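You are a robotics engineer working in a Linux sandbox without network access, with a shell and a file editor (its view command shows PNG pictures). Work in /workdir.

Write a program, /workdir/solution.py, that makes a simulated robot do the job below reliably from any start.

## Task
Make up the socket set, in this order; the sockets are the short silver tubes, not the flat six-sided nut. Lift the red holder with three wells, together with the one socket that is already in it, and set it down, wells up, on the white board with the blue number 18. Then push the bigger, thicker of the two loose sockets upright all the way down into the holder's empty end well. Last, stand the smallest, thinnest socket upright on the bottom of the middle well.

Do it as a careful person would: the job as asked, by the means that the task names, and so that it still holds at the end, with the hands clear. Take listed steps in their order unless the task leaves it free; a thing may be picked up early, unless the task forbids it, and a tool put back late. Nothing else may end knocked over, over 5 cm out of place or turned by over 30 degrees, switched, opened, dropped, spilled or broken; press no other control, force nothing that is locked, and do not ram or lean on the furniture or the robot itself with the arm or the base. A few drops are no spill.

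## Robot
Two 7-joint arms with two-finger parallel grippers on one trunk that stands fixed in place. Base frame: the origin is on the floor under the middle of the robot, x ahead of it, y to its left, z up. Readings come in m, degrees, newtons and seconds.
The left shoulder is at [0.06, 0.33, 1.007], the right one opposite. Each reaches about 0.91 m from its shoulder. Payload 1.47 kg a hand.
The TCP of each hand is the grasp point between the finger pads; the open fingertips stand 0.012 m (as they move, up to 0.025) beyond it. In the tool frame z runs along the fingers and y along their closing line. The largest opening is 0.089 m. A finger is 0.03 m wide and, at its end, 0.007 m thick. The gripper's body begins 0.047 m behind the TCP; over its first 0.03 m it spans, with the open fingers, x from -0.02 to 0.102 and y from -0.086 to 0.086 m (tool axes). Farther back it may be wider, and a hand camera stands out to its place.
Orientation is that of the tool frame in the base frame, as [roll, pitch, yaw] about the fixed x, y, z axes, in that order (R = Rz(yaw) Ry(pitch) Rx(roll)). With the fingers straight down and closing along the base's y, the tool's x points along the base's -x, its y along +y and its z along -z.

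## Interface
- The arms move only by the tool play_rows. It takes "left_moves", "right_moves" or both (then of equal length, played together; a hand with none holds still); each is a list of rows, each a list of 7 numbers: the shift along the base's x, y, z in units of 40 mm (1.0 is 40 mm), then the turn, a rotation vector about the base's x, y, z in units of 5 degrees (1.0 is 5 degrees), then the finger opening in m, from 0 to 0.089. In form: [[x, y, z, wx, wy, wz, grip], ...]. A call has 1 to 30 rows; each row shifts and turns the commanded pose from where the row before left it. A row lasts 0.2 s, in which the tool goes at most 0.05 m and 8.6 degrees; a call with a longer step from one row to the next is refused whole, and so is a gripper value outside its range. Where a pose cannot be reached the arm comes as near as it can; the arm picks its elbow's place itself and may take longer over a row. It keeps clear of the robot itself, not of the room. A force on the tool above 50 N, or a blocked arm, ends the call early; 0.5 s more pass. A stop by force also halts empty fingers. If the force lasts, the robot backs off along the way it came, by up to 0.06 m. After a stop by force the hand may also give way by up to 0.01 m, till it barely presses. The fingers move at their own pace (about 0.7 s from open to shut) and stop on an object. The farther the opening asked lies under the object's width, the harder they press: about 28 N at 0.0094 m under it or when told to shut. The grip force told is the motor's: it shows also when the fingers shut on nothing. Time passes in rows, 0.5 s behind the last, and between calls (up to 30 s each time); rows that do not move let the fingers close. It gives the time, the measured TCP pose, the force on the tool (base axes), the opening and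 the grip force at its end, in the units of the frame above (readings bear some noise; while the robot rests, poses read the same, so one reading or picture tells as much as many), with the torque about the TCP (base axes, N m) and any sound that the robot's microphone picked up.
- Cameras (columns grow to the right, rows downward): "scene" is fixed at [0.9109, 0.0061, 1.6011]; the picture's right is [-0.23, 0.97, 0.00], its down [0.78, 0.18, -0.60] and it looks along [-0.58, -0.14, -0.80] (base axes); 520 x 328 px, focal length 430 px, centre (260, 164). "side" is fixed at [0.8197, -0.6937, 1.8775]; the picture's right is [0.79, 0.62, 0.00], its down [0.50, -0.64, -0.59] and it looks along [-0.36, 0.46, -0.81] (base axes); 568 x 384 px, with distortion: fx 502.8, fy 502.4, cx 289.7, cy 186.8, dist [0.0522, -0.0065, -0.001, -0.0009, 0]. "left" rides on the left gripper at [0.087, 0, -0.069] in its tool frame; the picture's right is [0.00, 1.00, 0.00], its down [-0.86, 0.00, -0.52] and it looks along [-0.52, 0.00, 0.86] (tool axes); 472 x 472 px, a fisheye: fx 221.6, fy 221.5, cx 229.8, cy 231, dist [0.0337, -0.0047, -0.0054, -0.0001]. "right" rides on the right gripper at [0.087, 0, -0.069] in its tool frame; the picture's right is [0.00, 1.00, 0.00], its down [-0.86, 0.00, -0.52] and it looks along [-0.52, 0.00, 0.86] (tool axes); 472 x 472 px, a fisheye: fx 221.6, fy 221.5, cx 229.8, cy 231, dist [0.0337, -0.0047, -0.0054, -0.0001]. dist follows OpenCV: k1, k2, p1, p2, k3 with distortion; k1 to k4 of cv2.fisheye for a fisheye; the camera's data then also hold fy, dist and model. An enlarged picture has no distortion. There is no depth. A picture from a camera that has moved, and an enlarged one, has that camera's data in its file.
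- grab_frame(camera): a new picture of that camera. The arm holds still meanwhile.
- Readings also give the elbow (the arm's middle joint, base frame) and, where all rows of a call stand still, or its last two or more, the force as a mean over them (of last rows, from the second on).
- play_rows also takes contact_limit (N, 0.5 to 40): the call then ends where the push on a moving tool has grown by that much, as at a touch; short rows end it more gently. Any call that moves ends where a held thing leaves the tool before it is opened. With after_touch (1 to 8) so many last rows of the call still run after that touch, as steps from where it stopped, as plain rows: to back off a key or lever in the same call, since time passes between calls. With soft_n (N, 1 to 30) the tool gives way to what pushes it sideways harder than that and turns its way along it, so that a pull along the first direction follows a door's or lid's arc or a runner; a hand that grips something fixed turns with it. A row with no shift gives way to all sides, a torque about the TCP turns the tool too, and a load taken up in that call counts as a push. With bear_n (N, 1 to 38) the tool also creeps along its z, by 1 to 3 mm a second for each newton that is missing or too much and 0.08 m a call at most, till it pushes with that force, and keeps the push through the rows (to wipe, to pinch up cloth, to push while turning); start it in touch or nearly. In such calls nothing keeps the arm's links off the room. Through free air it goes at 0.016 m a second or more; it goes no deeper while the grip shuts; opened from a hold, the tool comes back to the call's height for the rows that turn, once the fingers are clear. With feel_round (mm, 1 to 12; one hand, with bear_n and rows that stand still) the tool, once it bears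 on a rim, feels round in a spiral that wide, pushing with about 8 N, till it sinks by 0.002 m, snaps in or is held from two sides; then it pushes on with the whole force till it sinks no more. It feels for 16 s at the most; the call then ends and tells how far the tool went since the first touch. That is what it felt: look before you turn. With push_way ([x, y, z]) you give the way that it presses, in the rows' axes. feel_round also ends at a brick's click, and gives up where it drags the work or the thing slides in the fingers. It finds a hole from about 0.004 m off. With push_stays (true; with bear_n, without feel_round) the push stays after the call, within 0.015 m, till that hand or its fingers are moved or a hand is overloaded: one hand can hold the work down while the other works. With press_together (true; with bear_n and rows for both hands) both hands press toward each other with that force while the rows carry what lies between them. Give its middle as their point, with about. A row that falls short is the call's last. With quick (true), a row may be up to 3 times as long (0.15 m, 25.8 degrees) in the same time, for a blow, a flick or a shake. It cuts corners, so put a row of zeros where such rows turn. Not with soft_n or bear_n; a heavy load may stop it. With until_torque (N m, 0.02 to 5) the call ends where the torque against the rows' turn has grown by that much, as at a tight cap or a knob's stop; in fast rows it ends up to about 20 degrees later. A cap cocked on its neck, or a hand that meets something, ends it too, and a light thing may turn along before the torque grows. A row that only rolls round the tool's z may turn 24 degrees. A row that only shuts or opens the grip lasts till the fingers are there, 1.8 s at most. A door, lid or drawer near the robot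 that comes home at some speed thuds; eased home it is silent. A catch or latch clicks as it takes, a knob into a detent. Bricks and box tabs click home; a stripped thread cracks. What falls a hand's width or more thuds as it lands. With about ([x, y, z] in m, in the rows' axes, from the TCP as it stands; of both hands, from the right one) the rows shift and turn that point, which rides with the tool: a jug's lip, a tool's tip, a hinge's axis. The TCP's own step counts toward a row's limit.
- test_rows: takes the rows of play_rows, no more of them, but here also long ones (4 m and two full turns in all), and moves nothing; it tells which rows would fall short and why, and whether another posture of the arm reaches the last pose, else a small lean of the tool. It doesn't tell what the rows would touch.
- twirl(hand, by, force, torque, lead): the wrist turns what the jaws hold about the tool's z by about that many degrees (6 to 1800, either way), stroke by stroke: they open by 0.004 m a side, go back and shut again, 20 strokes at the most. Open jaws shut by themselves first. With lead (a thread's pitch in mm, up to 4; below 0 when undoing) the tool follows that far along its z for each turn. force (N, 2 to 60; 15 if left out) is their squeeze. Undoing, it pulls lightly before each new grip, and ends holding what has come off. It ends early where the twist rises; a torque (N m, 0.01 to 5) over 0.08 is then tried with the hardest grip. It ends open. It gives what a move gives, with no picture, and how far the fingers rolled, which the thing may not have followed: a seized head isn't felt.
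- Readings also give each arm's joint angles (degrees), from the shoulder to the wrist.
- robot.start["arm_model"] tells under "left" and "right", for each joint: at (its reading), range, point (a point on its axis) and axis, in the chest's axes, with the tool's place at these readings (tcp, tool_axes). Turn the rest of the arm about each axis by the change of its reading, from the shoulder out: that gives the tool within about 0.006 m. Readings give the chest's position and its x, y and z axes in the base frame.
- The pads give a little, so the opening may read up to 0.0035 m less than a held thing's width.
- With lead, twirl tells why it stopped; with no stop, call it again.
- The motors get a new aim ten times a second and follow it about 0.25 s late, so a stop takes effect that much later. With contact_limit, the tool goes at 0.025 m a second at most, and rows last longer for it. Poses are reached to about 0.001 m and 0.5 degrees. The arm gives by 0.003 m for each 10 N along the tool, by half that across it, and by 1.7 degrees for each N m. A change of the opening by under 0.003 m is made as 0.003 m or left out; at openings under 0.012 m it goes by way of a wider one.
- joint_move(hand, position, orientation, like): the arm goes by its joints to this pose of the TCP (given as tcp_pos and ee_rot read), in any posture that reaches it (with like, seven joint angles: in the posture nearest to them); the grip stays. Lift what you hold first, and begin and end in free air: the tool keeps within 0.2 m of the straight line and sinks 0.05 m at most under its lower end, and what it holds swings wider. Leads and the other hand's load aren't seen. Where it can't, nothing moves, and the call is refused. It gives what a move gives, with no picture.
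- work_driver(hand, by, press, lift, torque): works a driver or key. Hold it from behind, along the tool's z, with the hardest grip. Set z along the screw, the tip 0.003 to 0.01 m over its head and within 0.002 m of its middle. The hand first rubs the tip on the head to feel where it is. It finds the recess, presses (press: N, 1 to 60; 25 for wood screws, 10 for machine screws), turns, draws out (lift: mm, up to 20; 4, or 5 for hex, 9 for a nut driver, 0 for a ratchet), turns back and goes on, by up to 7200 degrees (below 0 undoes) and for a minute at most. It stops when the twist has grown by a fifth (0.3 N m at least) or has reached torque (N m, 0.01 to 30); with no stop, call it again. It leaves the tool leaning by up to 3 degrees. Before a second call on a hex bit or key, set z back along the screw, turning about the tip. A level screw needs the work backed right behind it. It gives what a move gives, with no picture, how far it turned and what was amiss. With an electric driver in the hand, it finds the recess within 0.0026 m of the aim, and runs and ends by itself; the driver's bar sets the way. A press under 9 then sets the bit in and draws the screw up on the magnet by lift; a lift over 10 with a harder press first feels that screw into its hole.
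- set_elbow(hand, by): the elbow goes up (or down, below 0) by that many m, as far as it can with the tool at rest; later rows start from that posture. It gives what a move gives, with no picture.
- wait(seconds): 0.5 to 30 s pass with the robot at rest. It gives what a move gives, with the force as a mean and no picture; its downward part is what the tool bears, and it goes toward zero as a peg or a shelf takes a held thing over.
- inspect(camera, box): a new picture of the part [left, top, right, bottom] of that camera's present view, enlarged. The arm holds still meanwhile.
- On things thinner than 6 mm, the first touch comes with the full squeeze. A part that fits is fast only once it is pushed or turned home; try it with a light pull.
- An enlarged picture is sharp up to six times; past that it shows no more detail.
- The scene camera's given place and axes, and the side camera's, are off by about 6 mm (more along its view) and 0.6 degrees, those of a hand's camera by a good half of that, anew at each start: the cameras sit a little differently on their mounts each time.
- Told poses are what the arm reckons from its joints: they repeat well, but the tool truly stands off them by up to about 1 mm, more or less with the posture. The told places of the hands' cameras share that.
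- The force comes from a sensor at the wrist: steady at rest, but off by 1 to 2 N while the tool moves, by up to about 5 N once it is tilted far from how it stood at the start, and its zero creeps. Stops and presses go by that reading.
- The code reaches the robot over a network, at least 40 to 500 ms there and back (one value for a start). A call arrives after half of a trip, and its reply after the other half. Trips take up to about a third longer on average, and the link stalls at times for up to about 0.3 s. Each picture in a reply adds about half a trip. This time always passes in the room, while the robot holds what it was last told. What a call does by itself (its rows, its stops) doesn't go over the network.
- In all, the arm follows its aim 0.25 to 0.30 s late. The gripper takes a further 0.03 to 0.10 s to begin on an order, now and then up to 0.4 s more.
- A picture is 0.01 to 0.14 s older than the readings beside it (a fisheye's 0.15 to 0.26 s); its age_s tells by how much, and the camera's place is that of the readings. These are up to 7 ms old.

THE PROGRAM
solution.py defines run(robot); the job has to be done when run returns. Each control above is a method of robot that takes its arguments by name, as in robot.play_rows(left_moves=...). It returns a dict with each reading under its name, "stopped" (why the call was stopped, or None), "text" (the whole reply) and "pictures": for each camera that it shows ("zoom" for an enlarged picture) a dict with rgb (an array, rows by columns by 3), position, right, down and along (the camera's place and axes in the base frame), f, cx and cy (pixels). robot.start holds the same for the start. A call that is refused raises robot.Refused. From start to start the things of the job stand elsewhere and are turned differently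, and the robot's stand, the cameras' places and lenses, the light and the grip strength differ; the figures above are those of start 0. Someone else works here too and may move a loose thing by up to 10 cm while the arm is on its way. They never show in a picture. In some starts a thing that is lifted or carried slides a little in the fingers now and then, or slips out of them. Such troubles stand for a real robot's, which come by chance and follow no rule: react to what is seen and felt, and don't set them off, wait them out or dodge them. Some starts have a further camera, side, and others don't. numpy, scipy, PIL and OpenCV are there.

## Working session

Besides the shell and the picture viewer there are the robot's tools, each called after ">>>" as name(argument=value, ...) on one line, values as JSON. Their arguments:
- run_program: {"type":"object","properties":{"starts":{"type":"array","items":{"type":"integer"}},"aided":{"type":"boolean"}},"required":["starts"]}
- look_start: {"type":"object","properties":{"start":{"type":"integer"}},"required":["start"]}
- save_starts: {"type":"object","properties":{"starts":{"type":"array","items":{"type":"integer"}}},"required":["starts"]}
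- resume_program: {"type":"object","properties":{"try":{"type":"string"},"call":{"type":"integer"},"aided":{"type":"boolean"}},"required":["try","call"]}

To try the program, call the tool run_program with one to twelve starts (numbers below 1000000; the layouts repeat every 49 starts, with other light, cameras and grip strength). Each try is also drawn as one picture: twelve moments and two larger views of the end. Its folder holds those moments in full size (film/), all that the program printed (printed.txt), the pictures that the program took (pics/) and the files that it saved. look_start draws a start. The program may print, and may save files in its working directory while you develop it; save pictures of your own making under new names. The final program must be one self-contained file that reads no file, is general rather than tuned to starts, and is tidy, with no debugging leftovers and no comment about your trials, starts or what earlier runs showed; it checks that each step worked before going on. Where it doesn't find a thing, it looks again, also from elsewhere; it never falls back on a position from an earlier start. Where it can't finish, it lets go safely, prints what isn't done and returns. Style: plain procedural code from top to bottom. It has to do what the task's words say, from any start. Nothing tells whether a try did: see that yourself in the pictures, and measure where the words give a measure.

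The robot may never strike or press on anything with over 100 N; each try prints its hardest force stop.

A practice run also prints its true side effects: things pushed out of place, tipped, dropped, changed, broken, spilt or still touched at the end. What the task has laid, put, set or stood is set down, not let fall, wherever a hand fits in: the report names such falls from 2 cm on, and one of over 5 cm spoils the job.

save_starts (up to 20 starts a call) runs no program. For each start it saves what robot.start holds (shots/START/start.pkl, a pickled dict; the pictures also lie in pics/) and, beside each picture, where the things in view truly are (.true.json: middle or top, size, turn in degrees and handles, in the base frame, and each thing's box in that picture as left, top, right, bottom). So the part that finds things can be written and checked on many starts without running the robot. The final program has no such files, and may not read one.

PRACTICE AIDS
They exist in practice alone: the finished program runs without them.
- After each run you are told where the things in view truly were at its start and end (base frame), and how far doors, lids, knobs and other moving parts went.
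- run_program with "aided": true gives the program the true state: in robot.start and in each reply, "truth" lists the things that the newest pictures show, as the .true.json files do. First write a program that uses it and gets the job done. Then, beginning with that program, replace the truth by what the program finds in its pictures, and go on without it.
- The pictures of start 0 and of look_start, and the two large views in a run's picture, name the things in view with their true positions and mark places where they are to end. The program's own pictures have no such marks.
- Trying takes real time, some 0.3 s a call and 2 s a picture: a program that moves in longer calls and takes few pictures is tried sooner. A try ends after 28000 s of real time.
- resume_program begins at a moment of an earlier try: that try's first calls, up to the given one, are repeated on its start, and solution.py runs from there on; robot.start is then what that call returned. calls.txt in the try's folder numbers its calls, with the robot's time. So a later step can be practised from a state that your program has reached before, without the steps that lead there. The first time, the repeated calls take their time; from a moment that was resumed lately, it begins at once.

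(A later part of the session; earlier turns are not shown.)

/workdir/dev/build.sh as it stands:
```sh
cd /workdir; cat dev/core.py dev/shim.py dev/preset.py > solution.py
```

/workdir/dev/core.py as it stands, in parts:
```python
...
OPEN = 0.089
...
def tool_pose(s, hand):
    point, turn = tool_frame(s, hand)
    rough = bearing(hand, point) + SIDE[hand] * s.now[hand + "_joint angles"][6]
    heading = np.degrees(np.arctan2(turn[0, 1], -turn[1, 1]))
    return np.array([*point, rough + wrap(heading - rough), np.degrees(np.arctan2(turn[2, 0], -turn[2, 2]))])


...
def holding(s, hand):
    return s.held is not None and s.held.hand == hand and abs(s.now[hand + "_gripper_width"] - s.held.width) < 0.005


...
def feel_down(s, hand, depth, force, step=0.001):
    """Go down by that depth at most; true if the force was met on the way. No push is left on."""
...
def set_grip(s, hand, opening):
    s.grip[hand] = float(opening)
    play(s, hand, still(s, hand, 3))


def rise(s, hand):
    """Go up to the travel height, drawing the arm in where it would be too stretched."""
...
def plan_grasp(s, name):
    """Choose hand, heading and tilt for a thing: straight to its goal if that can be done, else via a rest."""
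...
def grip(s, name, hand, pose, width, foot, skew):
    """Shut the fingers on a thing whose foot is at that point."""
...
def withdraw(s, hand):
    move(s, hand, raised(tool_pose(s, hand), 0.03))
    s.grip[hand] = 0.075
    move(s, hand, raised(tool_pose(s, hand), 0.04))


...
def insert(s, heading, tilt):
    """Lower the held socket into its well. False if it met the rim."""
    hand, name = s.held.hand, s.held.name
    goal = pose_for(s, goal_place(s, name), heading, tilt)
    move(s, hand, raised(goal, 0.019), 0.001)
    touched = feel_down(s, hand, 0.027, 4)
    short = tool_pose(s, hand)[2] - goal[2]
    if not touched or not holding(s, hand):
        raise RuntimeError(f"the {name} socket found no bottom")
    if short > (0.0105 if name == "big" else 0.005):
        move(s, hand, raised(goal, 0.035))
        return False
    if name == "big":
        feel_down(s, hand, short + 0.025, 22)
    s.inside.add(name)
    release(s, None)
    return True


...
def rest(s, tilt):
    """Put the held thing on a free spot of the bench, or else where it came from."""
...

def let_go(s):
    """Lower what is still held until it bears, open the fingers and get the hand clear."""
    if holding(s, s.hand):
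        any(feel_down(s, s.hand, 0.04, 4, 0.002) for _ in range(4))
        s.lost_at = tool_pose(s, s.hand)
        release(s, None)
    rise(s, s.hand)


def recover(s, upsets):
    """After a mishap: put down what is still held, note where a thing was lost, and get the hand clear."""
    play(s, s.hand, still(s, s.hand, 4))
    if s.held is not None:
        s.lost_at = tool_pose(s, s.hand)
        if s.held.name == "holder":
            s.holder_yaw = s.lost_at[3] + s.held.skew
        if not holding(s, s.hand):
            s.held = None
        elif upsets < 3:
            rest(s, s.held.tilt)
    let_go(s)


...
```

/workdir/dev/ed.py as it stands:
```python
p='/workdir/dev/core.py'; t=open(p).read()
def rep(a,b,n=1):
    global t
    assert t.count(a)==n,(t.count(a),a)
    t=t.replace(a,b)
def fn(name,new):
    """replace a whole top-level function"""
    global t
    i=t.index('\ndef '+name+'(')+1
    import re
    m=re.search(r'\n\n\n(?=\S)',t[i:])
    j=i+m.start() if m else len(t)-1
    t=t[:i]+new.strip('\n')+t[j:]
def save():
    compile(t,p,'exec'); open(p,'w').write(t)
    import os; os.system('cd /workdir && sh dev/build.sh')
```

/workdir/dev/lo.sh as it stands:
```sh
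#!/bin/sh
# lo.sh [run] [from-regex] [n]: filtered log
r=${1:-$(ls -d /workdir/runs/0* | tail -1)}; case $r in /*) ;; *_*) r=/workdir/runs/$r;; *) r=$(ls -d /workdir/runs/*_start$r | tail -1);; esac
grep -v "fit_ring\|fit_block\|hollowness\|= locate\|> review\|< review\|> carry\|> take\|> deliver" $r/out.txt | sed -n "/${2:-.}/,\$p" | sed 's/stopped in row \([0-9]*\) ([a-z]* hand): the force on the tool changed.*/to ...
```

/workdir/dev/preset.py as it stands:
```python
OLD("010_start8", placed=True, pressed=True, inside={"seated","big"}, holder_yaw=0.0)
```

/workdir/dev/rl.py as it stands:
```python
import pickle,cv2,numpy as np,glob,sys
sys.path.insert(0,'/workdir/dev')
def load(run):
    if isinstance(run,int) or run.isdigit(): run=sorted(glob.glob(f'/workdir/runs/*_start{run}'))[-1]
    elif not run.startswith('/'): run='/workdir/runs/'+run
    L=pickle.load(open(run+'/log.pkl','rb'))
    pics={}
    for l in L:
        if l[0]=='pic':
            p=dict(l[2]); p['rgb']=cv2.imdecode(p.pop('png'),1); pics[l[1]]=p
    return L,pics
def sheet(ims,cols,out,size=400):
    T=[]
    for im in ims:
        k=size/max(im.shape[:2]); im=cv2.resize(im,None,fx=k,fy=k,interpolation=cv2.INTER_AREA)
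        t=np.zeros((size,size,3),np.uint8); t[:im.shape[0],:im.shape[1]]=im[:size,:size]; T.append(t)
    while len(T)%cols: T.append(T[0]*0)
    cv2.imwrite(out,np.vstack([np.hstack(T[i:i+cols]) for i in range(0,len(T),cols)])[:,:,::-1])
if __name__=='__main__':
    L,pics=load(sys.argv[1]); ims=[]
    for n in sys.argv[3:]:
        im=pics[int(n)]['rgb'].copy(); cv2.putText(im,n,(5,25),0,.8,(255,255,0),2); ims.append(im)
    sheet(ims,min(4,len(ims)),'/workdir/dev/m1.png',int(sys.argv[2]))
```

```bash
cd /workdir/dev; cat > e1.py <<'E'
from ed import *
fn('let_go','''
def let_go(s):
    """Lower whatever the fingers hold until it bears, open them and get the hand clear."""
    hand = s.hand
    width = s.now[hand + "_gripper_width"]
    if s.grip[hand] == 0 and width > 0.004:
        any(feel_down(s, hand, 0.04, 4, 0.002) for _ in range(4))
        set_grip(s, hand, min(width + 0.012, OPEN))
        s.lost_at = tool_pose(s, hand)
        withdraw(s, hand)
    s.held = None
    rise(s, hand)
''')
rep('''        if not holding(s, s.hand):
            s.held = None
        elif upsets < 3:
            rest(s, s.held.tilt)
''','''        if holding(s, s.hand) and upsets < 3:
            rest(s, s.held.tilt)
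''')
save()
E
echo 'OLD("010_start3", holder_yaw=-61.0)' > preset.py; python e1.py
```

```text
(no output)
```

>>> resume_program(try="010_start3", call=86, aided=true)

```text
start 3: the program ran to its end; ended at 711 s after 219 calls; force stops 0; side effects: none; picture: runs/016_start3/film.png
truly, at the start (base frame, m): socket holder middle [0.443, 0.144, 0.788], turned 26.0 degrees; number board middle [0.548, -0.124, 0.786], turned -98.0 degrees; socket middle [0.607, 0.026, 0.797], turned -63.0 degrees; near socket well top [0.461, 0.108, 0.783], turned 26.0 degrees; socket middle [0.633, 0.123, 0.797], turned -5.0 degrees; middle socket well top [0.443, 0.144, 0.783], turned 26.0 degrees; nut middle [0.66, -0.13, 0.786], turned -90.0 degrees; socket middle [0.425, 0.18, 0.8], turned 26.0 degrees; new spark plug middle [0.76, -0.075, 0.829], turned -90.0 degrees; torch battery middle [0.74, -0.21, 0.81], turned -90.0 degrees; bolt middle [0.687, -0.308, 0.787], turned 160.0 degrees; torch battery middle [0.74, -0.27, 0.81], turned -90.0 degrees; old spark plug middle [0.76, 0.015, 0.829], turned -90.0 degrees; cylinder head middle [0.76, -0.03, 0.799], turned -90.0 degrees; bolt middle [0.687, -0.353, 0.787], turned 160.0 degrees
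truly, at the end (base frame, m): socket holder middle [0.549, -0.123, 0.8], turned 45.0 degrees; number board middle [0.548, -0.124, 0.786], turned -98.0 degrees; socket middle [0.577, -0.151, 0.812], turned 44.0 degrees; near socket well top [0.577, -0.151, 0.795], turned 45.0 degrees; socket middle [0.549, -0.123, 0.813], turned -31.0 degrees; middle socket well top [0.549, -0.123, 0.795], turned 45.0 degrees; crane boom middle [0.745, 0.763, 1.135], slid to -0.0 (shut 0.0, open 0.09)
truly, parts that move: crane pump lever turns from 0 (shut) to 40 (open) degrees: -0 at the start, -0 to -0 on the way, -0 at the end; battery tester contact arm turns from 0 (shut) to 100 (open) degrees: 100 at the start, 100 to 100 on the way, 100 at the end; crane boom slides from 0 (shut) to 90 (open) mm: -0 at the start, -0 to -0 on the way, -0 at the end; battery tester test button slides from 0 (shut) to 5 (open) mm: -0 at the start, -0 to -0 on the way, -0 at the end
The socket set is made up.
```

```bash
cd /workdir; dev/lo.sh 3 . 200 | grep -v "places\|plan_rest\|look_around" | head -60
```

```text
 0.0 STEP after call 0 ['seated']
 0.0 > survey()
 236.6 truth ('socket holder', 0.04) ([0.45, 0.141, 0.788], 29.0, 0)
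 236.6 truth ('number board', 0.2) ([0.548, -0.124, 0.786], -98.0, 0)
 236.6 truth ('socket', 0.026) ([0.607, 0.026, 0.797], -63.0, 0)
 236.6 truth ('socket', 0.018) ([0.633, 0.123, 0.797], -5.0, 0)
 236.6 truth ('socket', 0.025) ([0.424, 0.178, 0.803], 76.0, 57)
 302.4 = find_bumps(<(121870, 3)>) -> ((37.5, [0.4290 0.1899 0.8045]), (11, [0.5651 -0.0473 0.7975]), (11, [0.7771 0.3404 0.8290]), (9, [0.6222 0.1120 0.8115])) 
 302.4 STEP after call 51 ['seated']
 302.4 = plan_grasp(holder) -> (left, 300, 0, True) 
 349.8 = check_wells() -> False 
 349.8 < take -> False 
 349.8 STEP after call 57 []
 349.8 > retrieve(seated)
 349.8 > survey()
 423.9 = find_bumps(<(123948, 3)>) -> ((36, [0.4248 0.1792 0.8115]), (19, [0.5666 -0.0556 0.7975]), (18, [0.5853 0.3191 0.8255]), (15.5, [0.5623 -0.1164 0.7975]), (12, [1.0257 -0.2623 0.7940])) 
 423.9 > examine(seated, [0.4248 0.1792 0.8055])
 467.6 = fit_tube(pics, seated, [0.4248 0.1792 0.8055]) -> (0.3242, [0.4239 0.1775 0.8034], [-0.8444 -0.0618 0.5322]) 
 467.6 > stand_up(seated, [0.4239 0.1775 0.8034], [-0.8444 -0.0618 0.5322])
 467.6 = plan_righting(seated, [0.4239 0.1775 0.8034], [-0.8444 -0.0618 0.5322]) -> (right, 4.185, 2.155, True, [0.4144 0.1768 0.8249 4.2 60.0]) 
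 492.8 #123 right 4 [0.4148, 0.1773, 0.8255] F [-0.2, -0.3, 0.5] w 0.0415 
 506.0 truth ('socket', 0.025) ([0.43, 0.176, 0.832], -4.0, 1)
 506.0 = check_hold() -> 2.155 
 506.0 held middle [0.4312 0.1756 0.8330]
 506.0 > insert(299.1, 2.155)
 515.8 #133 right 4 [0.4375, 0.1634, 0.8217] F [0.2, 0.4, 1.2] w 0.026 touch
 520.9 < insert -> True 
 520.9 < examine -> True [1.6s]
 520.9 STEP after call 136 ['seated']
 520.9 = plan_grasp(holder) -> (left, 299.1, 0, True) 
 540.5 truth ('socket', 0.025) ([0.43, 0.176, 0.801], -6.0, 0)
 540.5 = check_wells() -> True 
 546.9 #145 left 4 [0.4462, 0.1476, 0.8068] F [0.2, 0.1, -0.7] w 0.0636 
 551.1 < take -> True 
 558.0 truth ('socket holder', 0.04) ([0.55, -0.121, 0.822], 45.0, 0)
 558.0 truth ('socket', 0.025) ([0.521, -0.093, 0.834], 9.0, 0)
 558.0 > set_down([0.5486 -0.1222 0.7920 315.0], 315, 0)
 565.0 #153 left 8 [0.5443, -0.1175, 0.8192] F [-0.1, 0.1, 0.0] w 0.04 touch
 570.2 truth ('socket holder', 0.04) ([0.549, -0.122, 0.8], 45.0, 0)
 570.2 truth ('socket', 0.025) ([0.521, -0.094, 0.813], 9.0, 0)
 570.2 = check_wells() -> True 
 570.2 STEP after call 158 ['seated']
 570.2 = plan_grasp(big) -> (right, 30, 0, True) 
 597.4 #167 right 4 [0.6074, 0.0253, 0.8207] F [-0.4, 0.2, 0.4] w 0.0449 
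 601.4 < take -> True 
 609.1 truth ('socket', 0.026) ([0.576, -0.151, 0.844], 44.0, 0)
 609.1 = check_hold() -> 0 
 609.1 held middle [0.5762 -0.1504 0.8440]
 609.1 > insert(494.6, 0)
 615.9 #176 right 4 [0.5769, -0.1504, 0.8452] F [-0.4, 0.2, -0.7] w 0.0264 touch
 621.0 #177 right 22 [0.5766, -0.151, 0.8367] F [-0.7, 0.6, -0.9] w 0.0264 touch
 626.1 < insert -> True 
 626.1 STEP after call 180 ['big', 'seated']
 626.1 > press_home()
 627.8 truth ('socket holder', 0.04) ([0.549, -0.123, 0.8], 45.0, 0)
 627.8 truth ('socket', 0.026) ([0.577, -0.151, 0.813], 44.0, 0)
 627.8 truth ('socket', 0.025) ([0.521, -0.095, 0.813], 9.0, 0)
 627.8 = check_wells() -> True 
 636.6 #185 right 4 [0.578, -0.1501, 0.8539] F [-0.5, 0.1, 0.8] w 0.0 touch
 641.4 #186 right 38 [0.5779, -0.1505, 0.8538] F [0.0, -0.3, 1.4] w 0.0 touch
```

```bash
cd /workdir/dev; cat > e1.py <<'E'
from ed import *
rep('''(0.0105 if name == "big" else 0.005)''','''(0.005 if name == "small" else 0.0105)''')
rep('''    if name == "big":
        feel_down(s, hand, short + 0.025, 22)''','''    if name != "small":
        feel_down(s, hand, short + 0.025, 22)''')
save()
E
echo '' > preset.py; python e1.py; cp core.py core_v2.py
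```

```text
(no output)
```

>>> run_program(starts=[7,12,15,21,23], aided=true)

```text
start 7: the program ran to its end; ended at 326 s after 149 calls; force stops 0; side effects: none; picture: runs/017_start7/film.png
truly, at the start (base frame, m): socket holder middle [0.504, 0.229, 0.788], turned 180.0 degrees; number board middle [0.465, -0.125, 0.786], turned 8.0 degrees; socket middle [0.59, 0.155, 0.797], turned 175.0 degrees; near socket well top [0.504, 0.269, 0.783], turned 180.0 degrees; socket middle [0.618, -0.029, 0.797], turned -117.0 degrees; middle socket well top [0.504, 0.229, 0.783], turned 180.0 degrees; socket middle [0.504, 0.189, 0.8], turned 180.0 degrees; nut middle [0.61, -0.08, 0.786], turned -90.0 degrees; new spark plug middle [0.71, -0.025, 0.829], turned -90.0 degrees; old spark plug middle [0.71, 0.065, 0.829], turned -90.0 degrees; torch battery middle [0.69, -0.16, 0.81], turned -90.0 degrees; cylinder head middle [0.71, 0.02, 0.799], turned -90.0 degrees; bolt middle [0.637, -0.258, 0.787], turned 160.0 degrees; torch battery middle [0.69, -0.22, 0.81], turned -90.0 degrees
truly, at the end (base frame, m): socket holder middle [0.464, -0.125, 0.8], turned -135.0 degrees; number board middle [0.465, -0.125, 0.786], turned 8.0 degrees; socket middle [0.435, -0.097, 0.812], turned 150.0 degrees; near socket well top [0.435, -0.097, 0.795], turned -135.0 degrees; socket middle [0.466, -0.126, 0.813], turned 37.0 degrees; middle socket well top [0.464, -0.125, 0.795], turned -135.0 degrees; crane boom middle [0.695, 0.813, 1.135], slid to -0.0 (shut 0.0, open 0.09)
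truly, parts that move: battery tester contact arm turns from 0 (shut) to 100 (open) degrees: 100 at the start, 100 to 100 on the way, 100 at the end; crane pump lever turns from 0 (shut) to 40 (open) degrees: -0 at the start, -0 to -0 on the way, -0 at the end; crane boom slides from 0 (shut) to 90 (open) mm: -0 at the start, -0 to -0 on the way, -0 at the end; battery tester test button slides from 0 (shut) to 5 (open) mm: -0 at the start, -0 to -0 on the way, -0 at the end
The socket set is made up.

start 12: the program ran to its end; ended at 331 s after 152 calls; force stops 0; side effects: none; picture: runs/017_start12/film.png
truly, at the start (base frame, m): socket holder middle [0.376, 0.103, 0.788], turned 32.0 degrees; number board middle [0.405, -0.085, 0.786], turned 158.0 degrees; socket middle [0.556, -0.068, 0.797], turned 133.0 degrees; near socket well top [0.397, 0.069, 0.783], turned 32.0 degrees; socket middle [0.601, -0.009, 0.797], turned -39.0 degrees; middle socket well top [0.376, 0.103, 0.783], turned 32.0 degrees; socket middle [0.355, 0.137, 0.8], turned 32.0 degrees; nut middle [0.61, -0.08, 0.786], turned -90.0 degrees; bolt middle [0.637, -0.258, 0.787], turned 160.0 degrees; bolt middle [0.637, -0.303, 0.787], turned 160.0 degrees; torch battery middle [0.69, -0.16, 0.81], turned -90.0 degrees; torch battery middle [0.69, -0.22, 0.81], turned -90.0 degrees; new spark plug middle [0.71, -0.025, 0.829], turned -90.0 degrees; old spark plug middle [0.71, 0.065, 0.829], turned -90.0 degrees; cylinder head middle [0.71, 0.02, 0.799], turned -90.0 degrees; dry ball bearing middle [0.65, -0.47, 0.787], turned -90.0 degrees
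truly, at the end (base frame, m): socket holder middle [0.407, -0.084, 0.8], turned 45.0 degrees; number board middle [0.405, -0.085, 0.786], turned 158.0 degrees; socket middle [0.436, -0.112, 0.812], turned -91.0 degrees; near socket well top [0.435, -0.112, 0.795], turned 45.0 degrees; socket middle [0.408, -0.084, 0.813], turned -44.0 degrees; middle socket well top [0.407, -0.084, 0.795], turned 45.0 degrees; crane boom middle [0.695, 0.813, 1.135], slid to -0.0 (shut 0.0, open 0.09)
truly, parts that move: crane pump lever turns from 0 (shut) to 40 (open) degrees: -0 at the start, -0 to -0 on the way, -0 at the end; battery tester contact arm turns from 0 (shut) to 100 (open) degrees: 100 at the start, 100 to 100 on the way, 100 at the end; battery tester test button slides from 0 (shut) to 5 (open) mm: -0 at the start, -0 to -0 on the way, -0 at the end; crane boom slides from 0 (shut) to 90 (open) mm: -0 at the start, -0 to -0 on the way, -0 at the end
The socket set is made up.

start 15: the program ran to its end; ended at 412 s after 203 calls; force stops 0; side effects: none; picture: runs/017_start15/film.png
truly, at the start (base frame, m): socket holder middle [0.61, 0.139, 0.788], turned 171.0 degrees; number board middle [0.515, -0.354, 0.786], turned -11.0 degrees; socket middle [0.584, 0.001, 0.797], turned 18.0 degrees; near socket well top [0.616, 0.178, 0.783], turned 171.0 degrees; socket middle [0.645, -0.04, 0.797], turned 52.0 degrees; middle socket well top [0.61, 0.139, 0.783], turned 171.0 degrees; socket middle [0.604, 0.099, 0.8], turned 171.0 degrees; nut middle [0.71, -0.13, 0.786], turned -90.0 degrees; bolt middle [0.737, -0.308, 0.787], turned 160.0 degrees; torch battery middle [0.79, -0.21, 0.81], turned -90.0 degrees; bolt middle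 [0.737, -0.353, 0.787], turned 160.0 degrees; torch battery middle [0.79, -0.27, 0.81], turned -90.0 degrees; new spark plug middle [0.81, -0.075, 0.829], turned -90.0 degrees
truly, at the end (base frame, m): socket holder middle [0.512, -0.353, 0.8], turned 90.0 degrees; number board middle [0.515, -0.354, 0.786], turned -11.0 degrees; socket middle [0.552, -0.353, 0.812], turned -23.0 degrees; near socket well top [0.552, -0.353, 0.795], turned 90.0 degrees; socket middle [0.513, -0.352, 0.813], turned 13.0 degrees; middle socket well top [0.512, -0.353, 0.795], turned 90.0 degrees; socket middle [0.475, -0.35, 0.812], turned 87.0 degrees
truly, parts that move: crane pump lever turns from 0 (shut) to 40 (open) degrees: -0 at the start, -0 to -0 on the way, -0 at the end; battery tester contact arm turns from 0 (shut) to 100 (open) degrees: 100 at the start, 100 to 100 on the way, 100 at the end; battery tester test button slides from 0 (shut) to 5 (open) mm: -0 at the start, -0 to -0 on the way, -0 at the end; bearing packer lid turns from 0 (shut) to 100 (open) degrees: -0 at the start, -0 to -0 on the way, -0 at the end
Trouble: stopped in row 6 (right hand): the held thing left the tool
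The socket set is made up.

start 21: the program ran to its end; ended at 363 s after 172 calls; force stops 0; side effects: none; picture: runs/017_start21/film.png
truly, at the start (base frame, m): socket holder middle [0.517, 0.25, 0.788], turned -122.0 degrees; number board middle [0.547, -0.306, 0.786], turned 76.0 degrees; socket middle [0.526, -0.013, 0.797], turned -25.0 degrees; near socket well top [0.483, 0.271, 0.783], turned -122.0 degrees; socket middle [0.847, 0.105, 0.797], turned 110.0 degrees; middle socket well top [0.517, 0.25, 0.783], turned -122.0 degrees; socket middle [0.551, 0.229, 0.8], turned -122.0 degrees; nut middle [0.71, -0.13, 0.786], turned -90.0 degrees
truly, at the end (base frame, m): socket holder middle [0.547, -0.302, 0.8], turned -135.0 degrees; number board middle [0.547, -0.306, 0.786], turned 76.0 degrees; socket middle [0.519, -0.274, 0.812], turned -100.0 degrees; near socket well top [0.519, -0.274, 0.795], turned -135.0 degrees; socket middle [0.547, -0.3, 0.813], turned 6.0 degrees; middle socket well top [0.547, -0.302, 0.795], turned -135.0 degrees
truly, parts that move: crane pump lever turns from 0 (shut) to 40 (open) degrees: -0 at the start, -0 to -0 on the way, -0 at the end; battery tester contact arm turns from 0 (shut) to 100 (open) degrees: 100 at the start, 100 to 100 on the way, 100 at the end; battery tester test button slides from 0 (shut) to 5 (open) mm: -0 at the start, -0 to -0 on the way, -0 at the end
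The socket set is made up.

start 23: the program ran to its end; ended at 294 s after 141 calls; force stops 0; side effects: none; picture: runs/017_start23/film.png
truly, at the start (base frame, m): socket holder middle [0.534, 0.155, 0.788], turned 17.0 degrees; number board middle [0.435, -0.289, 0.786], turned 104.0 degrees; socket middle [0.603, 0.035, 0.797], turned 104.0 degrees; near socket well top [0.546, 0.117, 0.783], turned 17.0 degrees; socket middle [0.696, -0.207, 0.797], turned 144.0 degrees; middle socket well top [0.534, 0.155, 0.783], turned 17.0 degrees; socket middle [0.523, 0.193, 0.8], turned 17.0 degrees; nut middle [0.66, -0.13, 0.786], turned -90.0 degrees; bolt middle [0.687, -0.308, 0.787], turned 160.0 degrees; bolt middle [0.687, -0.353, 0.787], turned 160.0 degrees; torch battery middle [0.74, -0.21, 0.81], turned -90.0 degrees; torch battery middle [0.74, -0.27, 0.81], turned -90.0 degrees; new spark plug middle [0.76, -0.075, 0.829], turned -90.0 degrees; old spark plug middle [0.76, 0.015, 0.829], turned -90.0 degrees
truly, at the end (base frame, m): socket holder middle [0.435, -0.285, 0.8], turned -90.0 degrees; number board middle [0.435, -0.289, 0.786], turned 104.0 degrees; socket middle [0.395, -0.285, 0.812], turned 75.0 degrees; near socket well top [0.395, -0.285, 0.795], turned -90.0 degrees; socket middle [0.435, -0.285, 0.813], turned 142.0 degrees; middle socket well top [0.435, -0.285, 0.795], turned -90.0 degrees; crane boom middle [0.745, 0.763, 1.135], slid to -0.0 (shut 0.0, open 0.09)
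truly, parts that move: crane pump lever turns from 0 (shut) to 40 (open) degrees: -0 at the start, -0 to -0 on the way, -0 at the end; battery tester contact arm turns from 0 (shut) to 100 (open) degrees: 100 at the start, 100 to 100 on the way, 100 at the end; crane boom slides from 0 (shut) to 90 (open) mm: -0 at the start, -0 to -0 on the way, -0 at the end; battery tester test button slides from 0 (shut) to 5 (open) mm: -0 at the start, -0 to -0 on the way, -0 at the end
The socket set is made up.
```

```bash
cd /workdir; cat > dev/audit.py <<'E'
import sys,glob,re,pickle,numpy as np
for run in [r for a in sys.argv[1:] for r in sorted(glob.glob(f'/workdir/runs/{a}*'),key=lambda r:int(r.split('start')[1]))]:
    txt=open(run+'/out.txt').read(); L=pickle.load(open(run+'/log.pkl','rb'))
    rings=[(round(l[3][2],2),l[2][0][:2]+'H'*(len(l[2])>3),l[1]) for l in L if l[0]=='fit_ring']
    blocks=[(round(l[3][1],2),l[2][0][:2],l[1]) for l in L if l[0]=='fit_block']
    plans=[re.sub(r'[ ()]','',m).replace('True','D').replace('False','R').replace('right','r').replace('left','l').replace('->',':') for m in re.findall(r'= plan_grasp(\(.*?\) -> \(.*?\))',txt)]
    odd=[l.strip()[:150] for l in txt.split('\n') if re.match(r'\s*[\d.]+\s+#\d+ \w+ None',l) and 'left the tool' not in l]
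    J=[l[3][l[2]+'_joint angles'] for l in L if l[0]=='move']
    press=re.findall(r'#\d+ \w+ 38 \[.*?, .*?, (.*?)\]',txt)
    early=[m for m in re.findall(r'#(\d+) \w+ 4 \[.*?\] F \[.*?\] w 0.0(?:3[4-9]|4|5|6)\d* stopped',txt)]
    f=lambda v:' '.join(f'{b}{c}:{a}' for a,b,c in sorted(v)[:3])
    print(run.split('/')[-1],'surveys',txt.count('> survey'),' '.join(plans),'| ring',f(rings),'| block',f(blocks),'| press',press,'| j3 %d'%abs(np.array(J)[:,2]).max(),'| rim',txt.count('< insert -> False'),'early',early,'lean',[x for x in re.findall(r'= check_hold\(\) -> (\S+)',txt) if x!='0'])
    for o in odd[:3]: print('     ',o)
E
python dev/audit.py 017
```

```text
017_start7 surveys 1 holder:l,272,0,D big:l,340,0,D small:r,350,5,D | ring se91:0.83 bi114:0.85 se144:0.85 | block ho144:0.34 ho136:0.38 bo145:0.47 | press ['0.8533'] | j3 60 | rim 0 early [] lean ['5']
017_start12 surveys 1 holder:l,300,0,D big:r,0,0,D small:l,320,0,D | ring biH109:0.6 bi118:0.75 smH141:0.83 | block ho148:0.41 ho140:0.44 ho77:0.47 | press ['0.8538'] | j3 48 | rim 0 early [] lean []
017_start15 surveys 2 holder:r,80,10,D holder:r,80,10,D big:r,40,0,D small:r,30,0,D | ring se199:0.73 se173:0.79 smH192:0.81 | block ho164:0.47 ho173:0.47 ho191:0.47 | press ['0.8538'] | j3 47 | rim 0 early [] lean []
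017_start21 surveys 1 holder:l,328,30,D big:r,30,0,D small:l,330,30,R small:r,30,5,D | ring smH161:0.75 bi103:0.77 smH140:0.79 | block ho108:0.5 ho117:0.5 ho160:0.5 | press ['0.8537'] | j3 153 | rim 0 early [] lean ['30', '5']
017_start23 surveys 1 holder:r,468,0,D big:r,30,0,D small:r,0,5,D | ring bi66:0.83 smH130:0.85 bi70:0.92 | block ho137:0.34 ho76:0.47 ho88:0.5 | press ['0.8538'] | j3 53 | rim 0 early [] lean ['5']
```

View /workdir/runs/017_start21/film.png

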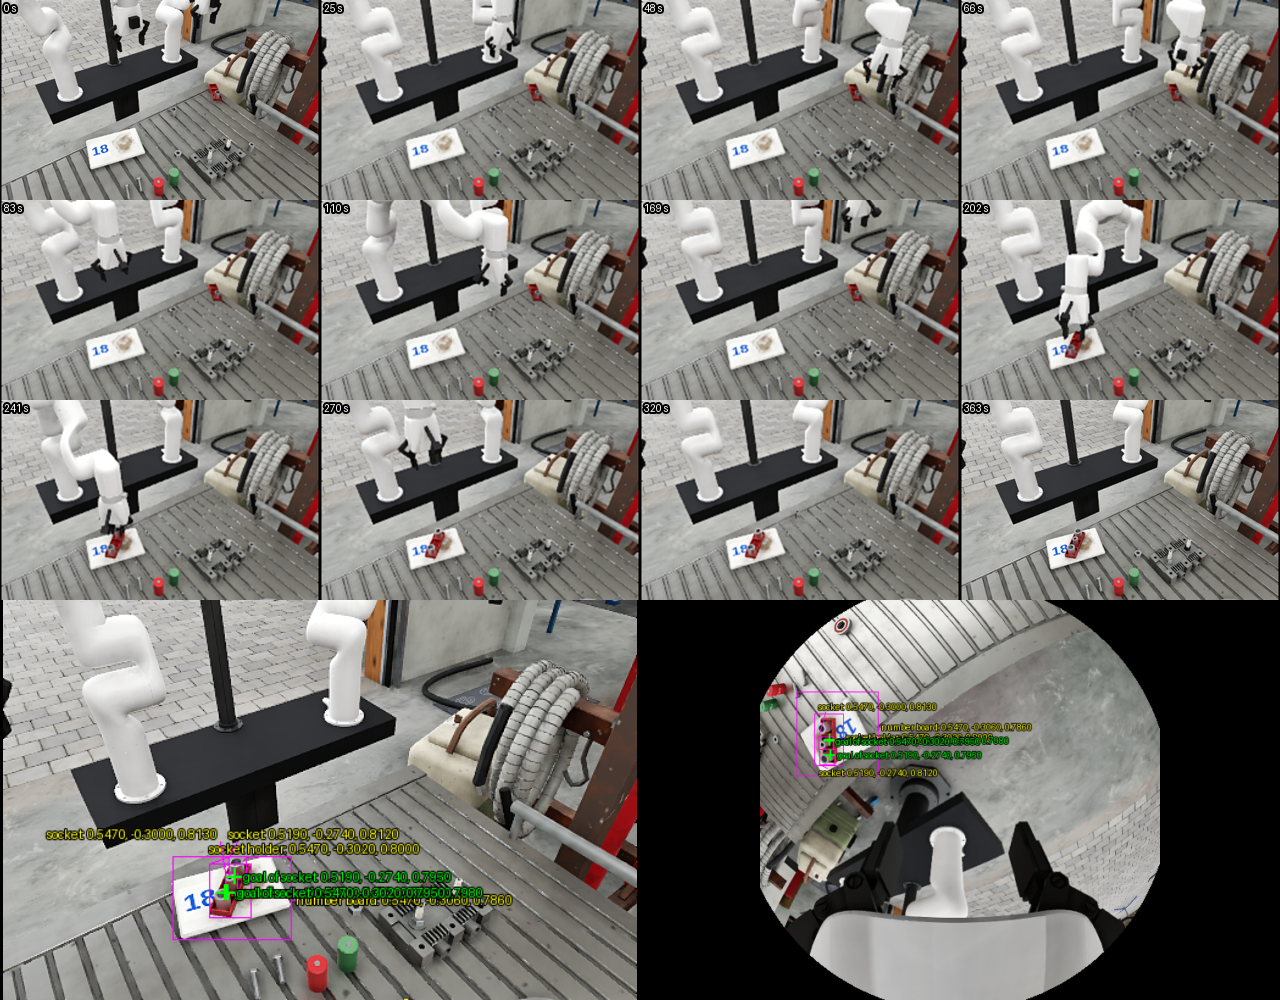

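```bash
cd /workdir/dev; python - <<'E'
import rl
L,_=rl.load('017_start21')
last=None
for l in L:
    if l[0]=='move' and l[2]=='left' and l[1]>68:
        q=l[3]; j=q['left_joint angles']
        if last is None or abs(j[2]-last)>12: print(l[1],q['clock'],q['left_tcp_pos'],q['left_ee_rot'],j,q['left_elbow']); last=j[2]
E
```

```text
74 168.7 [0.4597, 0.2501, 1.1005] [-179.5, -0.1, 0.0] [21.1, -13.6, -8.2, 109.1, -2.4, 84.4, 13.4] [0.046, 0.3441, 1.3041]
75 172.2 [0.5152, 0.2501, 0.9291] [179.9, -30.0, -32.1] [38.1, -14.4, -30.3, 147.9, 17.2, 18.0, -40.4] [0.0529, 0.3691, 1.3021]
76 173.8 [0.5142, 0.25, 0.8625] [179.9, -30.0, -32.1] [56.7, -2.9, -44.3, 147.6, 52.6, 10.1, -70.3] [0.103, 0.3311, 1.3021]
95 210.6 [0.4598, 0.2504, 1.1] [-179.9, -0.2, -0.2] [133.9, 21.5, -133.6, 108.8, 15.3, 86.3, -2.9] [0.036, 0.25, 1.2931]
96 214.0 [0.3596, 0.5701, 1.15] [179.8, -0.2, 35.3] [107.7, 18.5, -153.7, 103.3, 8.3, 93.3, -11.4] [0.0672, 0.277, 1.2999]
127 276.8 [0.4597, 0.2497, 1.1006] [-179.7, 0.1, 0.1] [124.3, 25.6, -127.5, 108.1, 19.8, 88.3, -6.7] [0.039, 0.226, 1.2849]
144 309.4 [0.4902, -0.0716, 0.8464] [180.0, -30.4, -43.3] [160.0, -42.1, -115.1, 119.6, -82.5, 29.3, 56.1] [0.277, 0.358, 1.209]
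146 312.7 [0.4904, -0.0716, 0.9299] [180.0, -30.3, -43.2] [150.4, -37.6, -100.8, 119.2, -67.3, 36.1, 44.7] [0.2479, 0.377, 1.2331]
147 316.7 [0.4603, 0.2505, 1.1003] [-179.9, 0.2, -0.3] [97.5, -40.2, -59.0, 106.5, -33.7, 96.1, 41.5] [0.127, 0.4909, 1.2479]
```

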